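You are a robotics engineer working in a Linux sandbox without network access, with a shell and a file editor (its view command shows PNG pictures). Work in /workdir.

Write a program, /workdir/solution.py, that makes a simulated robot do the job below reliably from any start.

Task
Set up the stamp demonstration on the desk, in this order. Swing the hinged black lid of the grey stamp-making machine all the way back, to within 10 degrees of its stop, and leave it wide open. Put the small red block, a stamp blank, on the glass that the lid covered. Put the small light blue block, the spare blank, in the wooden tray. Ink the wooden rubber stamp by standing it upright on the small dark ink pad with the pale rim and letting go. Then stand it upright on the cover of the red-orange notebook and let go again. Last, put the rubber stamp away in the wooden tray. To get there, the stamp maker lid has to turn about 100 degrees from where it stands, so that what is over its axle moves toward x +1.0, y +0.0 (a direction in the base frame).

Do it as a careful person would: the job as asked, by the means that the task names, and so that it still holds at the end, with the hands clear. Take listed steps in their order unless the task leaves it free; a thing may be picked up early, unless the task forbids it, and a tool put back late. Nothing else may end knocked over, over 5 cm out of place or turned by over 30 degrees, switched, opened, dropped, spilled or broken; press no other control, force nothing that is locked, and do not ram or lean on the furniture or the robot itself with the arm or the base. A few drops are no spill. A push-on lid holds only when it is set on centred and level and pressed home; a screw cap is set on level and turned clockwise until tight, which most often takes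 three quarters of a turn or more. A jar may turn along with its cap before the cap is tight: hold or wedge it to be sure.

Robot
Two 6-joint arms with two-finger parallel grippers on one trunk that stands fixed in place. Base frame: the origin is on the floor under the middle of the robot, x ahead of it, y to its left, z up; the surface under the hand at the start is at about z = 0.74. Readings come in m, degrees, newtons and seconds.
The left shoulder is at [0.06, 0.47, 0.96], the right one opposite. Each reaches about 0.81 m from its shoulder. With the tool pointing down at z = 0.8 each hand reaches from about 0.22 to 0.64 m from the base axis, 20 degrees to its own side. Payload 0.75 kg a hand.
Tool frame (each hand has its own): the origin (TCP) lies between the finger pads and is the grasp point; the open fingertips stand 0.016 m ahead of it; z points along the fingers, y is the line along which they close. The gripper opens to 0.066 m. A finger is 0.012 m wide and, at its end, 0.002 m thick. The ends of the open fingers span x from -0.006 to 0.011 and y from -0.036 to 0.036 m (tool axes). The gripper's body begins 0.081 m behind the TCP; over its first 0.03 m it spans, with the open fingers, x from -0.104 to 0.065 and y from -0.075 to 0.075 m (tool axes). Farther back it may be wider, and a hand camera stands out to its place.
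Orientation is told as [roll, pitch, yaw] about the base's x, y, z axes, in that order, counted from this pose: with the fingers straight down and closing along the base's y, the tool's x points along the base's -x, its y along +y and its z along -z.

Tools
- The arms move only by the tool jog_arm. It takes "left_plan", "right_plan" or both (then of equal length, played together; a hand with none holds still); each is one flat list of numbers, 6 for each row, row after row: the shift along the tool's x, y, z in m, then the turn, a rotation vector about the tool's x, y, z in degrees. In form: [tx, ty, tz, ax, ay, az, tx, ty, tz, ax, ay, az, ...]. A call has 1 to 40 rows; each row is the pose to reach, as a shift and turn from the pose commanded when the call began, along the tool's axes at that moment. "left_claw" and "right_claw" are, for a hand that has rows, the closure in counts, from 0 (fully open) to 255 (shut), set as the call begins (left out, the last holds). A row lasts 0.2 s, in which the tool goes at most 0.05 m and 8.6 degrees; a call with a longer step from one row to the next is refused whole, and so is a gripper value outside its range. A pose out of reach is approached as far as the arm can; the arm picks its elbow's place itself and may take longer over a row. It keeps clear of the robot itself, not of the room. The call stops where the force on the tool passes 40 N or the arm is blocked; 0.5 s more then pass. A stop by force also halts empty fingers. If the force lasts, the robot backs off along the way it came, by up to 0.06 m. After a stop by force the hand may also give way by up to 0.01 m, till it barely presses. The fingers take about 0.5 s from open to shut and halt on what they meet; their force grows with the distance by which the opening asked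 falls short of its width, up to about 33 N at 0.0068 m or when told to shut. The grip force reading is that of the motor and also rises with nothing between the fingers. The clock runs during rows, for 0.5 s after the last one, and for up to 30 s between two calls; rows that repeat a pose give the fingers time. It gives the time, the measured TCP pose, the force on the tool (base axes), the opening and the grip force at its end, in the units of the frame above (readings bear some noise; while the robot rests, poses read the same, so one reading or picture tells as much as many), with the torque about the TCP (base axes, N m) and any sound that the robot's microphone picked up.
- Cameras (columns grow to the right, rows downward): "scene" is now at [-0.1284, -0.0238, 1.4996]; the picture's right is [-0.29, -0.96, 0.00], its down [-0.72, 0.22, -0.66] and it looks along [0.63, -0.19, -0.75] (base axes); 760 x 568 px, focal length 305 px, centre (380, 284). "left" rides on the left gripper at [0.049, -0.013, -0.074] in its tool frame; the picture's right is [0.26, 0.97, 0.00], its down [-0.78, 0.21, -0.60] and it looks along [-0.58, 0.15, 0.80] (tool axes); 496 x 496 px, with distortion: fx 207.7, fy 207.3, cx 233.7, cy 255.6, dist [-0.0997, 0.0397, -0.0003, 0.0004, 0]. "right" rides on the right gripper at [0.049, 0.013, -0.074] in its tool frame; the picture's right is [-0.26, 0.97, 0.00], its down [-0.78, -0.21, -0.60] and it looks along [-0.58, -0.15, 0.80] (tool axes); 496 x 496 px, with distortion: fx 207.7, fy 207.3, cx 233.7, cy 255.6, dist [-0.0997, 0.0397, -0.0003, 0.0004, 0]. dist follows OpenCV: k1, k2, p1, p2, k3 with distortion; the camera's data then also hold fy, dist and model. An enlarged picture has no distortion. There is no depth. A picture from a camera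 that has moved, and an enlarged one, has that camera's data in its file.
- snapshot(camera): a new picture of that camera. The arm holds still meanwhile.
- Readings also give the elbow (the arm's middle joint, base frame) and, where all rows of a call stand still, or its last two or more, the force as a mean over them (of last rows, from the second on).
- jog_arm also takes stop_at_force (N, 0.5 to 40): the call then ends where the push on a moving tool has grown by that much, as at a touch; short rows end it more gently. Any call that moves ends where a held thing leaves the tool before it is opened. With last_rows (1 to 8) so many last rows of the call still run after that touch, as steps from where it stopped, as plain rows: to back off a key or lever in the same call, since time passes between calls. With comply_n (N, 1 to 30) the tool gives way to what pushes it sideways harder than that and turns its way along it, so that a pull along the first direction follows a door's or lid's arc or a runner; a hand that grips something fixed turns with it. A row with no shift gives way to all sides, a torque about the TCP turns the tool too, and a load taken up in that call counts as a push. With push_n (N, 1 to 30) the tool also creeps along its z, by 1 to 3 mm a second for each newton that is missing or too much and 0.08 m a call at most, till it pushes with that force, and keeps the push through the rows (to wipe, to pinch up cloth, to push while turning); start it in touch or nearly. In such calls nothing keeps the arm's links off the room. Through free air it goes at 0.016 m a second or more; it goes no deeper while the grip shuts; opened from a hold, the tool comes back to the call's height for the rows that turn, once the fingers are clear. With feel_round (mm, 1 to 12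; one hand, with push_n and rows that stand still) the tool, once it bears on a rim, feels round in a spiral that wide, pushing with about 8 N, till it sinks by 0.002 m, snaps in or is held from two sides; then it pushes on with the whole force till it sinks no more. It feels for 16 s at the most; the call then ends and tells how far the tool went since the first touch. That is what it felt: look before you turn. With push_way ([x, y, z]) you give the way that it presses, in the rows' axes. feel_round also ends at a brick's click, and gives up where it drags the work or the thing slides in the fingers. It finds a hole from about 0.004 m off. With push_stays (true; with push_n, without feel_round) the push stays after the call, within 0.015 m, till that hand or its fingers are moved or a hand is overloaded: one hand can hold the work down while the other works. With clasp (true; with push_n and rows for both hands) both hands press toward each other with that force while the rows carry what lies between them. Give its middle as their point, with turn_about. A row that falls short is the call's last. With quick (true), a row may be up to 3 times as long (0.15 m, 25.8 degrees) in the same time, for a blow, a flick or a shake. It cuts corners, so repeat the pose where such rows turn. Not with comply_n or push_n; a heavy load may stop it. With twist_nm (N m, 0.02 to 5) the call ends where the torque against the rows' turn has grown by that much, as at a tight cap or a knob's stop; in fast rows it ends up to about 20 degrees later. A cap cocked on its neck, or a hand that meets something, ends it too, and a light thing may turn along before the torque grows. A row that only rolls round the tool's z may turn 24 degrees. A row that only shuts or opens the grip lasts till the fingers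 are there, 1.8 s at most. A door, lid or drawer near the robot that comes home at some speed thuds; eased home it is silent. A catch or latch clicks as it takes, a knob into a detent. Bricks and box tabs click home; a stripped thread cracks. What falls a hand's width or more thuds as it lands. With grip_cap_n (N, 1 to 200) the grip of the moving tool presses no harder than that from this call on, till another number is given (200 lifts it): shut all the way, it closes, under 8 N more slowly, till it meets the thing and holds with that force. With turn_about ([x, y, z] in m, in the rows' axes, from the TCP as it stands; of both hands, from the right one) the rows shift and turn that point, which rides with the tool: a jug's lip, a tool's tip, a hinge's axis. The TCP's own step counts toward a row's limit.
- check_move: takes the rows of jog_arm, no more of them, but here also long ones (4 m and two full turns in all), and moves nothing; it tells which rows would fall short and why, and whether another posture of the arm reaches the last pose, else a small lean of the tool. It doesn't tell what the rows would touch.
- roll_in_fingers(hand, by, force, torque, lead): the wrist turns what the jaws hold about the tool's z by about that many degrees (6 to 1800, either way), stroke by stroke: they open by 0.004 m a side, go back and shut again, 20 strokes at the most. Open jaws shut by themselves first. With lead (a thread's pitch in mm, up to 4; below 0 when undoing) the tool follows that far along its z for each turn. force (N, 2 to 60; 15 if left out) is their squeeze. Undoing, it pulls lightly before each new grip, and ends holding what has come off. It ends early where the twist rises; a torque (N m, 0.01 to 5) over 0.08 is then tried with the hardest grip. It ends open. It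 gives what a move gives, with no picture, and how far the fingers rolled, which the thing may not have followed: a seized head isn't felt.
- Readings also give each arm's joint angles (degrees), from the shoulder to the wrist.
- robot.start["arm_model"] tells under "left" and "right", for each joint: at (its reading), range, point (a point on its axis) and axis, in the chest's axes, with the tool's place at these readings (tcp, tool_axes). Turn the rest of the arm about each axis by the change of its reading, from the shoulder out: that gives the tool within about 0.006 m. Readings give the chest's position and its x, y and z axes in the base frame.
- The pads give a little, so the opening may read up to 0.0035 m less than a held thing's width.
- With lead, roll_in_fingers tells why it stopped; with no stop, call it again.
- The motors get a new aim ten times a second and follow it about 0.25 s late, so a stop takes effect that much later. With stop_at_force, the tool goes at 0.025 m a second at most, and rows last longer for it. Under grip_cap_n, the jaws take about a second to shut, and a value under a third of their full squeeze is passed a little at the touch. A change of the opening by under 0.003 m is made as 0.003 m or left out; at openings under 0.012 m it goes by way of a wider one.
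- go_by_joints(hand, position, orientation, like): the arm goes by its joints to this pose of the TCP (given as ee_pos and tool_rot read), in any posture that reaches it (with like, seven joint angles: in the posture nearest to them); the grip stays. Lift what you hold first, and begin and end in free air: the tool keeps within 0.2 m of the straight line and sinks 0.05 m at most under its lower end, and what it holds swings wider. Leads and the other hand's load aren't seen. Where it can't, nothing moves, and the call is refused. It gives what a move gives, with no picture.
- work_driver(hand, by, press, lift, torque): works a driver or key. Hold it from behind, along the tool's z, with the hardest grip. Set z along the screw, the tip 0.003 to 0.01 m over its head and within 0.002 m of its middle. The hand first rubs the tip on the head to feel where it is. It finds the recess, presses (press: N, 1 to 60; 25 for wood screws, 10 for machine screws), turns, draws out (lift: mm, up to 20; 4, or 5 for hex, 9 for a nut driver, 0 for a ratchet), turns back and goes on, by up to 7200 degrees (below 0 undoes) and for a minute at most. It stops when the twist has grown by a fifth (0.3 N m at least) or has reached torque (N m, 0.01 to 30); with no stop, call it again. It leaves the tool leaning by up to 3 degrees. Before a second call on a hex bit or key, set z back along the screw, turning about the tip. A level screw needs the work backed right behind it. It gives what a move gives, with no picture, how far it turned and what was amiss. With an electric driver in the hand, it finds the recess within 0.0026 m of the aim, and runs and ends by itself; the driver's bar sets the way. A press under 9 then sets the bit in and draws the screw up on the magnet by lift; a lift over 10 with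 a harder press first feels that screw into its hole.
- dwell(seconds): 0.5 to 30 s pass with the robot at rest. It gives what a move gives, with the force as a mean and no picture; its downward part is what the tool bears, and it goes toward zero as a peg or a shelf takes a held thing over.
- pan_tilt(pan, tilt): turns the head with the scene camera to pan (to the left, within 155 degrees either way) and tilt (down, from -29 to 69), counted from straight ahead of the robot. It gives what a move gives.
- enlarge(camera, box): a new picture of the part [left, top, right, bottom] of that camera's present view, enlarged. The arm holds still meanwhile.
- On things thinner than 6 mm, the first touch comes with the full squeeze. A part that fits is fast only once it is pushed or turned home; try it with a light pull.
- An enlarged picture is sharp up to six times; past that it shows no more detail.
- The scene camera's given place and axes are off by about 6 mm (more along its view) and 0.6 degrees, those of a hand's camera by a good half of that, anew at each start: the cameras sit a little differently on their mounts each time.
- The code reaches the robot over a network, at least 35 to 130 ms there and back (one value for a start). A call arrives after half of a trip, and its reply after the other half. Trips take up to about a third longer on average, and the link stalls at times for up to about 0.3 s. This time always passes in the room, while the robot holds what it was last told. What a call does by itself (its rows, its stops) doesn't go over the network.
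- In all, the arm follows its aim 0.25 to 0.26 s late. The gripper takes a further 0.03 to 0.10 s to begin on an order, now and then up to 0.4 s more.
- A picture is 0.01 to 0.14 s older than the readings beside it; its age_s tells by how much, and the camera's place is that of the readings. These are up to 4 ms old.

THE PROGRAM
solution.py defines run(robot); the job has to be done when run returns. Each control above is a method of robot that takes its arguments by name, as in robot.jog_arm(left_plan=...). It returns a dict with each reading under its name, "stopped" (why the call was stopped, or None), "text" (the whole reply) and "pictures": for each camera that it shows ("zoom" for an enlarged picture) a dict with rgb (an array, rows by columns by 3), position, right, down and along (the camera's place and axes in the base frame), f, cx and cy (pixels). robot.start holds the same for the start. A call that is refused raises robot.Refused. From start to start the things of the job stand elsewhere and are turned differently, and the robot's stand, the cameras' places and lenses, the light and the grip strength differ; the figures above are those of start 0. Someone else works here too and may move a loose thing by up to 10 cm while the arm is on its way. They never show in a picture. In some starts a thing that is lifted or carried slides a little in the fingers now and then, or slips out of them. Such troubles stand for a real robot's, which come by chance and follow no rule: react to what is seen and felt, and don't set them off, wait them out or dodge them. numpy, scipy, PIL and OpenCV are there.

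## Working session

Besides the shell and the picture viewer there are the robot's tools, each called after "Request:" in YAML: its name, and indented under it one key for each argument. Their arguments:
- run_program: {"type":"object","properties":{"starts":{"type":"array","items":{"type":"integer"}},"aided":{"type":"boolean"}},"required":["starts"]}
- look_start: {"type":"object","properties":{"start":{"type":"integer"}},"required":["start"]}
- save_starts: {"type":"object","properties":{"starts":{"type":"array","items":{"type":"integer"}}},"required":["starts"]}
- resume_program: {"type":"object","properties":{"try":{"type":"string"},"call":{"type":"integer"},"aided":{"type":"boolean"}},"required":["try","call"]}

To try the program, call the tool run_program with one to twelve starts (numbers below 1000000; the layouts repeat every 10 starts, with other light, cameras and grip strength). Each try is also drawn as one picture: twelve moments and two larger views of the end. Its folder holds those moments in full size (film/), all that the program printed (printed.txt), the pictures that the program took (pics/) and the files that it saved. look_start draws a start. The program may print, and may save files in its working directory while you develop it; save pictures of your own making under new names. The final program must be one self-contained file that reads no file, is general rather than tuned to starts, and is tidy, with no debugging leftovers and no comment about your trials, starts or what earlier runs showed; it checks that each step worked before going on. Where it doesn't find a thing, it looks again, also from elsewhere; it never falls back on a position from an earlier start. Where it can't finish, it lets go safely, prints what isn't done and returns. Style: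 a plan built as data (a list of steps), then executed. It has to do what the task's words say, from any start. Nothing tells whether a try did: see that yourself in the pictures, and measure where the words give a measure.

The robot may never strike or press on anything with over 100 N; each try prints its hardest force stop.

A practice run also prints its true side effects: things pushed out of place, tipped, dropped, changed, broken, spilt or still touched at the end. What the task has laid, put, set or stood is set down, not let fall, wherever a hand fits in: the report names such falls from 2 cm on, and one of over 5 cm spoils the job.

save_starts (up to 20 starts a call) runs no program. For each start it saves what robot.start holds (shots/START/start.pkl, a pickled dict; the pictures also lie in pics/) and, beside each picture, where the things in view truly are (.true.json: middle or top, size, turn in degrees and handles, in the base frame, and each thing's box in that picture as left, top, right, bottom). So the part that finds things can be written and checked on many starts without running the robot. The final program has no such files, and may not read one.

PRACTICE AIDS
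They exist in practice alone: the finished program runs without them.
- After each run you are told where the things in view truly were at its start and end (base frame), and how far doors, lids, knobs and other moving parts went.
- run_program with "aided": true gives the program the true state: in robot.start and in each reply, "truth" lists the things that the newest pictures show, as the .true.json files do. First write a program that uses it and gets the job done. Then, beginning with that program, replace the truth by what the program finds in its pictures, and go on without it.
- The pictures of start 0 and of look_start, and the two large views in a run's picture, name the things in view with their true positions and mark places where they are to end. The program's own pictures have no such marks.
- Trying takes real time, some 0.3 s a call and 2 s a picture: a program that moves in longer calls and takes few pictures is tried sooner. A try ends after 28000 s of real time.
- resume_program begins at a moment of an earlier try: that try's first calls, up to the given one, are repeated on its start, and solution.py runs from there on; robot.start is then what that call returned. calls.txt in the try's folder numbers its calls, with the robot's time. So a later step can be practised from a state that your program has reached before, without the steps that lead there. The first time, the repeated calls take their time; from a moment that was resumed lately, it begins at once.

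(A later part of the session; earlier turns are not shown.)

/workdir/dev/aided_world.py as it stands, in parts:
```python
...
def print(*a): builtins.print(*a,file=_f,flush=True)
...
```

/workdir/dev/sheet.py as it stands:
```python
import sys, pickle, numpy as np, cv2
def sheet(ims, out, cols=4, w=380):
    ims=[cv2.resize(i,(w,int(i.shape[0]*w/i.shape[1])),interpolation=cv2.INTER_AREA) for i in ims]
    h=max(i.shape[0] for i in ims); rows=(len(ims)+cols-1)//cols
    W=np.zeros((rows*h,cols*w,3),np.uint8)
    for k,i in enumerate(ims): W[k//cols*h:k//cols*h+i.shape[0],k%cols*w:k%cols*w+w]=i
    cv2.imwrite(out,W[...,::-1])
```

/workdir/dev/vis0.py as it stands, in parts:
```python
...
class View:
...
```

```bash
cd /workdir; tail -n 26 runs/005_start0/log.txt | cut -c1-230; echo; tail -n 13 runs/005_start9/log.txt | cut -c1-230; cat > dev/show.py <<'EOF'
import sys; sys.path.insert(0,'/workdir/dev')
from sheet import *
ims=[]
for a in sys.argv[2:]:
    run,idx=a.split(':'); L=pickle.load(open(f'/workdir/runs/{run}/log.pkl','rb'))
    for i in idx.split(','):
        im=L[int(i)]['pic']['rgb'].copy(); cv2.putText(im,f"{run[4:]} {i} {L[int(i)]['tag']}",(5,im.shape[0]-10),0,0.6,(255,255,0),2); ims.append(im)
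c=int(sys.argv[1]); sheet(ims,'/workdir/tmp/a.png',c,min(500,1500//c))
EOF
python3 dev/show.py 4 005_start0:7,8,10,11,12,13 005_start9:11,13
```

```text
      r t=40.6 p=[ 0.482 -0.131  0.871] lag=[-0.6 -0.7  1.6] 0.2 F=[-8.0, -8.5, 5.5] gap=0.0359 q=[  54.   34.  109. -111.   50.   53.] 
      r t=43.0 p=[ 0.483 -0.13   0.871] lag=[-0.1 -0.1  1.1] 0.4 F=[-8.0, -8.1, 4.0] gap=0.0101 q=[  54.   34.  108. -112.   50.   53.] 
      r t=50.6 p=[ 0.672 -0.124  1.064] lag=[-5.3  6.8 -4.7] 1.4 F=[-19.8, -9.5, -2.7] gap=0.0101 q=[ 33.  35.  62. -37.  18. -49.] 
    snap 7 right lid top [] 98.2
      r t=53.0 p=[ 0.67  -0.122  1.081] lag=[-7.8  9.2 11.4] 1.4 F=[-2.7, -0.6, 5.3] gap=0.0599 q=[ 33.  34.  61. -38.  18. -48.] 
      r t=55.1 p=[ 0.621 -0.153  1.087] lag=[  5.2   1.9 -20.7] 1.9 F=[17.7, 10.3, -1.6] gap=0.0606 q=[ 33.  22.  79. -46.  17. -41.] 
    snap 8 right lid left [] 88.0
red blank glass direct [inf, 3.09] grip [None, np.float64(1.57)]
  plan right final 3.09 0.054 [ 0.579 -0.13   0.832] 0.2s
      r t=56.6 p=[ 0.621 -0.153  1.087] lag=[  4.7   2.  -20.7] 1.9 F=[15.4, 9.7, -1.0] gap=0.0545 q=[ 33.  22.  79. -47.  17. -40.] 
      r t=62.7 p=[ 0.454 -0.305  0.84 ] lag=[ 5.  -0.1  5.4] 1.0 F=[-0.1, 0.2, 4.0] gap=0.0545 q=[ 33.  15. 129. -90.  23. -73.] 
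    snap 9 right red blank hover [('red blank', [0.465, -0.306, 0.759], 7.0, 0, 0.74)] 
      r t=64.4 p=[ 0.459 -0.306  0.794] lag=[-0.5 -0.2  3.2] 0.5 F=[-8.0, -4.6, 7.3] gap=0.0545 q=[  32.   24.  128. -108.   22.  -55.] 
    snap 10 right red blank near [('red blank', [0.465, -0.306, 0.759], 7.0, 0, 0.74)] 
      r t=66.0 p=[ 0.47  -0.303  0.787] lag=[ 0. -0.  0.] 0.0 F=[-9.0, -3.6, 10.0] gap=0.0543 q=[  32.   27.  127. -116.   24.  -48.] stopped in row 4 (right hand): the force on the tool passed its limit at 40 N (the readings are 
    snap 11 right red blank at [('red blank', [0.467, -0.306, 0.759], 8.0, 1, 0.74)] 
      r t=68.0 p=[ 0.471 -0.304  0.792] lag=[ 1.5 -0.3  5.1] 0.6 F=[0.3, 0.4, 3.3] gap=0.0 q=[  32.   26.  127. -116.   24.  -49.] 
    snap 12 right red blank shut [('red blank', [0.467, -0.307, 0.759], 8.0, 0, 0.74)] 
      r t=69.9 p=[ 0.467 -0.306  0.838] lag=[-3.  -2.6 -9. ] 1.3 F=[5.0, 1.2, -8.1] gap=0.0 q=[ 32.  17. 127. -92.  22. -74.] 
    snap 13 right red blank lifted [('red blank', [0.466, -0.307, 0.759], 8.0, 0, 0.74)] 
LOST
    snap 14 scene red blank lost [('red blank', [0.466, -0.307, 0.759], 8.0, 0, 0.74)] 
      r t=78.7 p=[ 0.334 -0.479  1.079] lag=[-0.3  0.4 -6.1] 1.2 F=[2.4, 0.9, -8.0] gap=0.0 q=[  2. -16. 103.  -5.  93.  -4.] 
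      r t=79.9 p=[ 0.319 -0.469  1.095] lag=[-1.3  0.6 -5.3] 1.1 F=[1.8, 0.6, -7.3] gap=0.0 q=[ -0. -18. 102.   0.  97.  -0.] 
    snap 15 scene end lid [] 88.0
    snap 16 scene end [] 

      r t=58.0 p=[ 0.57  -0.104  1.088] lag=[  4.4   0.9 -18.8] 1.6 F=[12.0, 9.8, -3.7] gap=0.0658 q=[ 42.  20.  82. -62.  23. -22.] 
      r t=66.8 p=[ 0.508 -0.227  0.905] lag=[0.7 3.5 6.2] 0.9 F=[2.3, 2.3, 6.2] gap=0.0658 q=[26. 19. 99. 11. 35. 68.] 
      r t=71.0 p=[ 0.478 -0.244  0.841] lag=[1.3 3.7 6.2] 1.3 F=[1.9, 1.6, 5.2] gap=0.0658 q=[ 18.  24. 108.  45.  36. 110.] 
    snap 9 right red blank hover [('red blank', [0.481, -0.236, 0.759], -134.0, 0, 0.74)] 
      r t=72.8 p=[ 0.477 -0.24   0.794] lag=[-2.2  0.4  3.7] 0.7 F=[-7.4, -3.6, 6.2] gap=0.0658 q=[ 19.  30. 108.  51.  31. 103.] 
    snap 10 right red blank near [('red blank', [0.481, -0.236, 0.759], -134.0, 0, 0.74)] 
      r t=74.3 p=[ 0.478 -0.235  0.769] lag=[-2.9  0.9  2.5] 0.7 F=[-11.1, -5.9, 6.0] gap=0.0658 q=[ 20.  34. 107.  56.  29.  99.] 
      r t=75.1 p=[ 0.481 -0.235  0.767] lag=[-2.6  1.5  3.1] 0.8 F=[-11.6, -4.9, 5.8] gap=0.0658 q=[ 20.  35. 106.  55.  29.  99.] 
    snap 11 right red blank at [('red blank', [0.481, -0.236, 0.759], -134.0, 0, 0.74)] 
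      r t=76.4 p=[ 0.482 -0.235  0.767] lag=[-2.   1.8  3.7] 0.7 F=[-11.6, -3.8, 7.4] gap=0.0342 q=[ 20.  35. 106.  55.  29.  99.] 
    snap 12 right red blank shut [('red blank', [0.476, -0.233, 0.759], -126.0, 1, 0.74)] 
      r t=78.3 p=[ 0.476 -0.237  0.807] lag=[ -7.5  -0.2 -16.3] 2.3 F=[-2.6, -0.4, -10.9] gap=0.0342 q=[ 20.  29. 106.  45.  34. 111.] 
    snap 13 right red blank lifted [('red blank', [0.47, -0.236, 0.799], -126.0, 3, 0.778)] 
```

View /workdir/tmp/a.png

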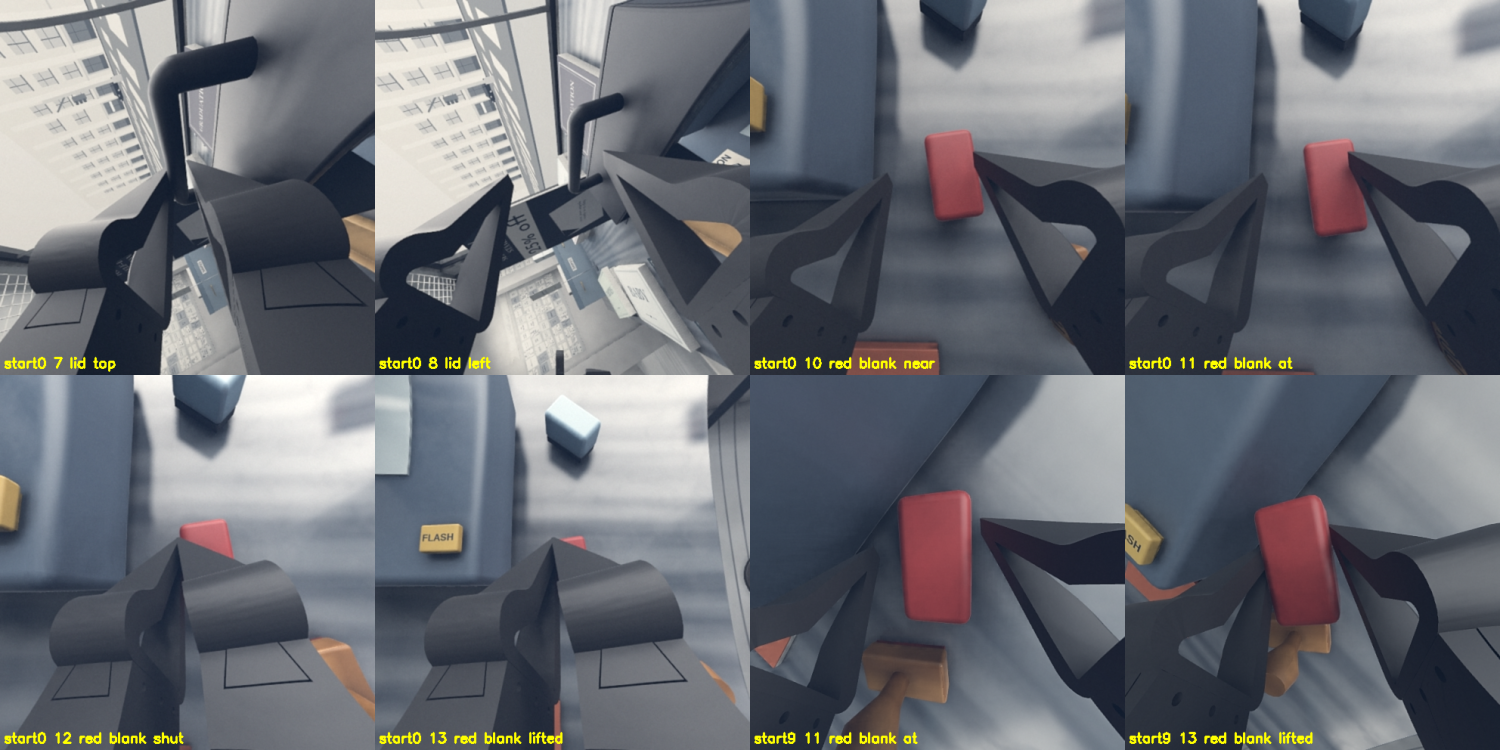

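```bash
cd /workdir; cat > dev/col2.py <<'EOF'
import sys; sys.path.insert(0,'dev')
from vis0 import *
import json, collections
S=collections.defaultdict(list)
for s in range(20):
    st=pickle.load(open(f'shots/{s}/start.pkl','rb'))
    ref=[t['centre'] for t in json.load(open(f'shots/{s}/pics/000_scene.true.json'))['things'] if 'blank' in t['name']]
    for c in ('scene','right','left'):
        p=dict(st['pictures'][c]); p.pop('dist',None); v=View(p)
        hue=np.degrees(np.arctan2(v.b,v.a)); sat=np.hypot(v.a,v.b)/(v.L+30)
        for t in json.load(open(f'shots/{s}/pics/000_{c}.true.json'))['things']:
            n=t['name']
            if 'blank' in n: n='red' if t['centre']==ref[0] else 'blue'
            if n not in('red','blue','rubber stamp','finished work tray','pocket notebook','flash key of the stamp maker'): continue
            l,u,r,d=t['box']; 
            if min(r-l,d-u)<6: continue
            h,q,L=hue[u:d,l:r].ravel(),sat[u:d,l:r].ravel(),v.L[u:d,l:r].ravel()
            k=(q>np.percentile(q,70)) if n=='blue' else q>max(0.15,0.6*q.max())
            if k.sum()>4: S[n,c=='scene'].append((np.median(h[k]),np.median(q[k]),np.median(L[k]),np.percentile(h[k],90)-np.percentile(h[k],10)))
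        if c=='scene': S['all',True].append((0,np.percentile(sat[250:350,230:300],50),np.percentile(sat[250:350,230:300],80),0))
for k,x in sorted(S.items()):
    x=np.array(x); print(k,len(x),'hue',np.round(np.percentile(x[:,0],[0,10,50,90,100])),'sat',np.round(np.percentile(x[:,1],[0,10,50,90,100]),2),'L',np.round(np.percentile(x[:,2],[0,50,100]),2),'spread',np.round(np.median(x[:,3])))
L=pickle.load(open('runs/005_start9/log.pkl','rb')); L0=pickle.load(open('runs/005_start0/log.pkl','rb'))
from sheet import sheet
ims=[]
for l in (L[0],L[2],L[3],L0[0],L0[13],L0[4]):
    v=View(l['pic']); a=v.a/(v.L+30); b=v.b/(v.L+30)
    ims.append(v.rgb); ims.append(np.clip(128+900*np.dstack([a*2/3+b/3,-a/3+b/3,-2*b/3]),0,255).astype('u1'))
sheet(ims,'tmp/a.png',4,380)
EOF
python3 dev/col2.py
```

```text
Traceback (most recent call last):
  File "/workdir/dev/col2.py", line 15, in <module>
    l,u,r,d=t['box'];
            ~^^^^^^^
KeyError: 'box'
```

View /workdir/tmp/a.png

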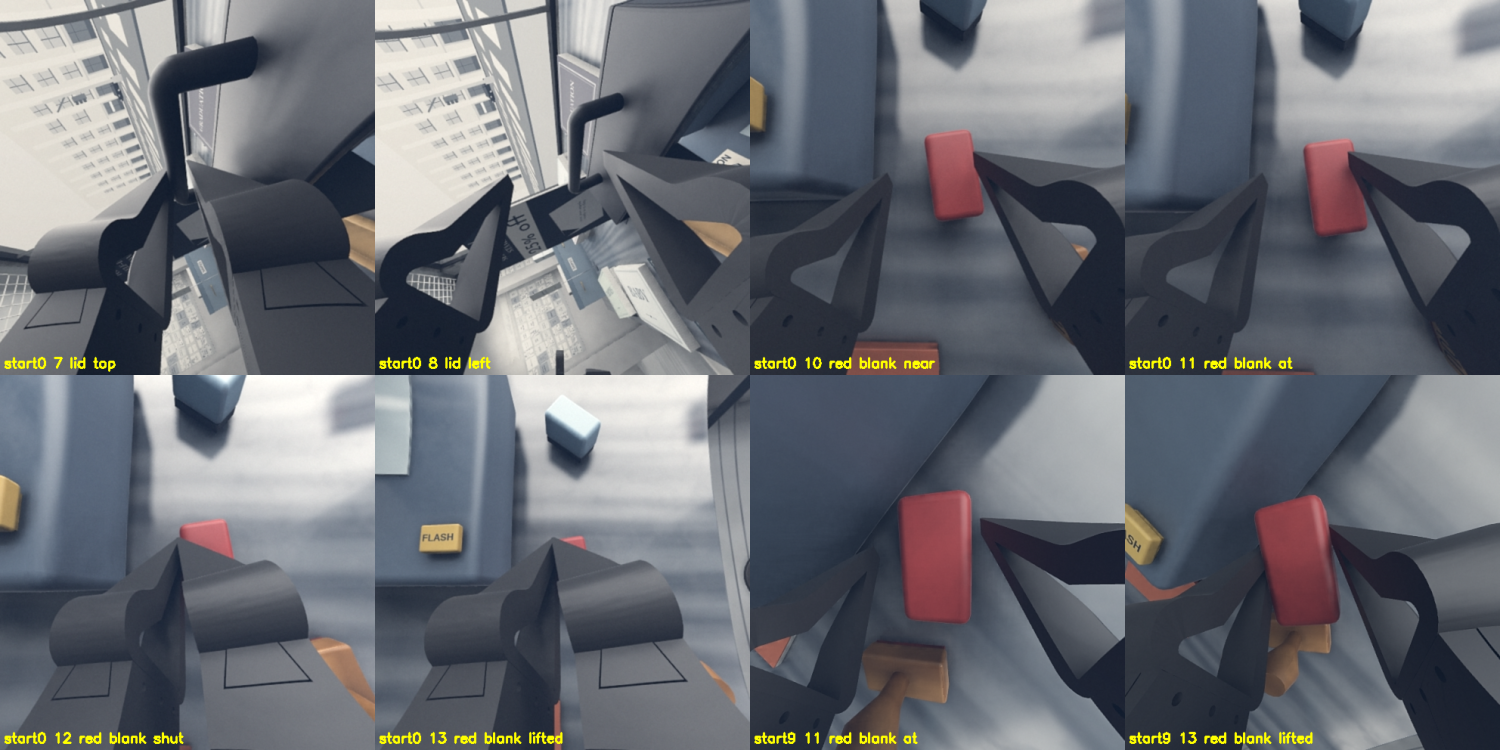

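```bash
cd /workdir; sed -i "s/            l,u,r,d=t\['box'\]; /            if 'box' not in t: continue\n            l,u,r,d=t['box']/" dev/col2.py; python3 dev/col2.py
```

```text
Traceback (most recent call last):
  File "/workdir/dev/col2.py", line 19, in <module>
    k=(q>np.percentile(q,70)) if n=='blue' else q>max(0.15,0.6*q.max())
                                                               ~~~~~^^
ValueError: zero-size array to reduction operation maximum which has no identity
```

```bash
cd /workdir; sed -i "s/            if min(r-l,d-u)<6: continue/            if min(r-l,d-u)<6 or l<0 or u<0 or l>490 or u>490: continue/" dev/col2.py; python3 dev/col2.py
```

```text
('all', True) 20 hue [0. 0. 0. 0. 0.] sat [0.01 0.01 0.04 0.05 0.06] L [0.04 0.1  0.28] spread 0.0
('blue', False) 20 hue [-136. -134. -132. -127. -125.] sat [0.08 0.09 0.1  0.12 0.12] L [ 66.97 153.45 209.55] spread 7.0
('blue', True) 17 hue [-133. -132. -127. -126. -126.] sat [0.09 0.1  0.12 0.13 0.15] L [ 70.98  88.66 183.01] spread 9.0
('finished work tray', False) 40 hue [55. 56. 57. 58. 61.] sat [0.25 0.27 0.29 0.32 0.32] L [115.58 135.57 156.4 ] spread 2.0
('finished work tray', True) 20 hue [54. 55. 57. 58. 58.] sat [0.25 0.26 0.27 0.29 0.29] L [114.16 131.   168.29] spread 3.0
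('flash key of the stamp maker', False) 21 hue [66. 66. 67. 68. 70.] sat [0.27 0.29 0.3  0.31 0.32] L [142.49 158.95 185.7 ] spread 2.0
('flash key of the stamp maker', True) 19 hue [64. 65. 66. 67. 68.] sat [0.21 0.24 0.26 0.27 0.28] L [144.17 162.56 187.  ] spread 3.0
('pocket notebook', False) 21 hue [37. 37. 37. 38. 39.] sat [0.49 0.51 0.52 0.53 0.54] L [111.57 131.17 146.96] spread 1.0
('pocket notebook', True) 20 hue [34. 34. 36. 37. 37.] sat [0.42 0.44 0.45 0.46 0.46] L [114.85 134.62 157.8 ] spread 1.0
('red', False) 21 hue [24. 27. 27. 27. 28.] sat [0.4  0.44 0.53 0.56 0.6 ] L [120.66 134.66 169.92] spread 1.0
('red', True) 15 hue [24. 24. 26. 27. 27.] sat [0.37 0.39 0.42 0.44 0.47] L [106.37 135.66 174.22] spread 3.0
('rubber stamp', False) 21 hue [50. 50. 51. 52. 54.] sat [0.31 0.33 0.35 0.37 0.39] L [ 90.84 109.83 138.06] spread 4.0
('rubber stamp', True) 15 hue [48. 49. 50. 51. 52.] sat [0.26 0.27 0.28 0.3  0.3 ] L [ 69.11 103.81 120.88] spread 5.0
```

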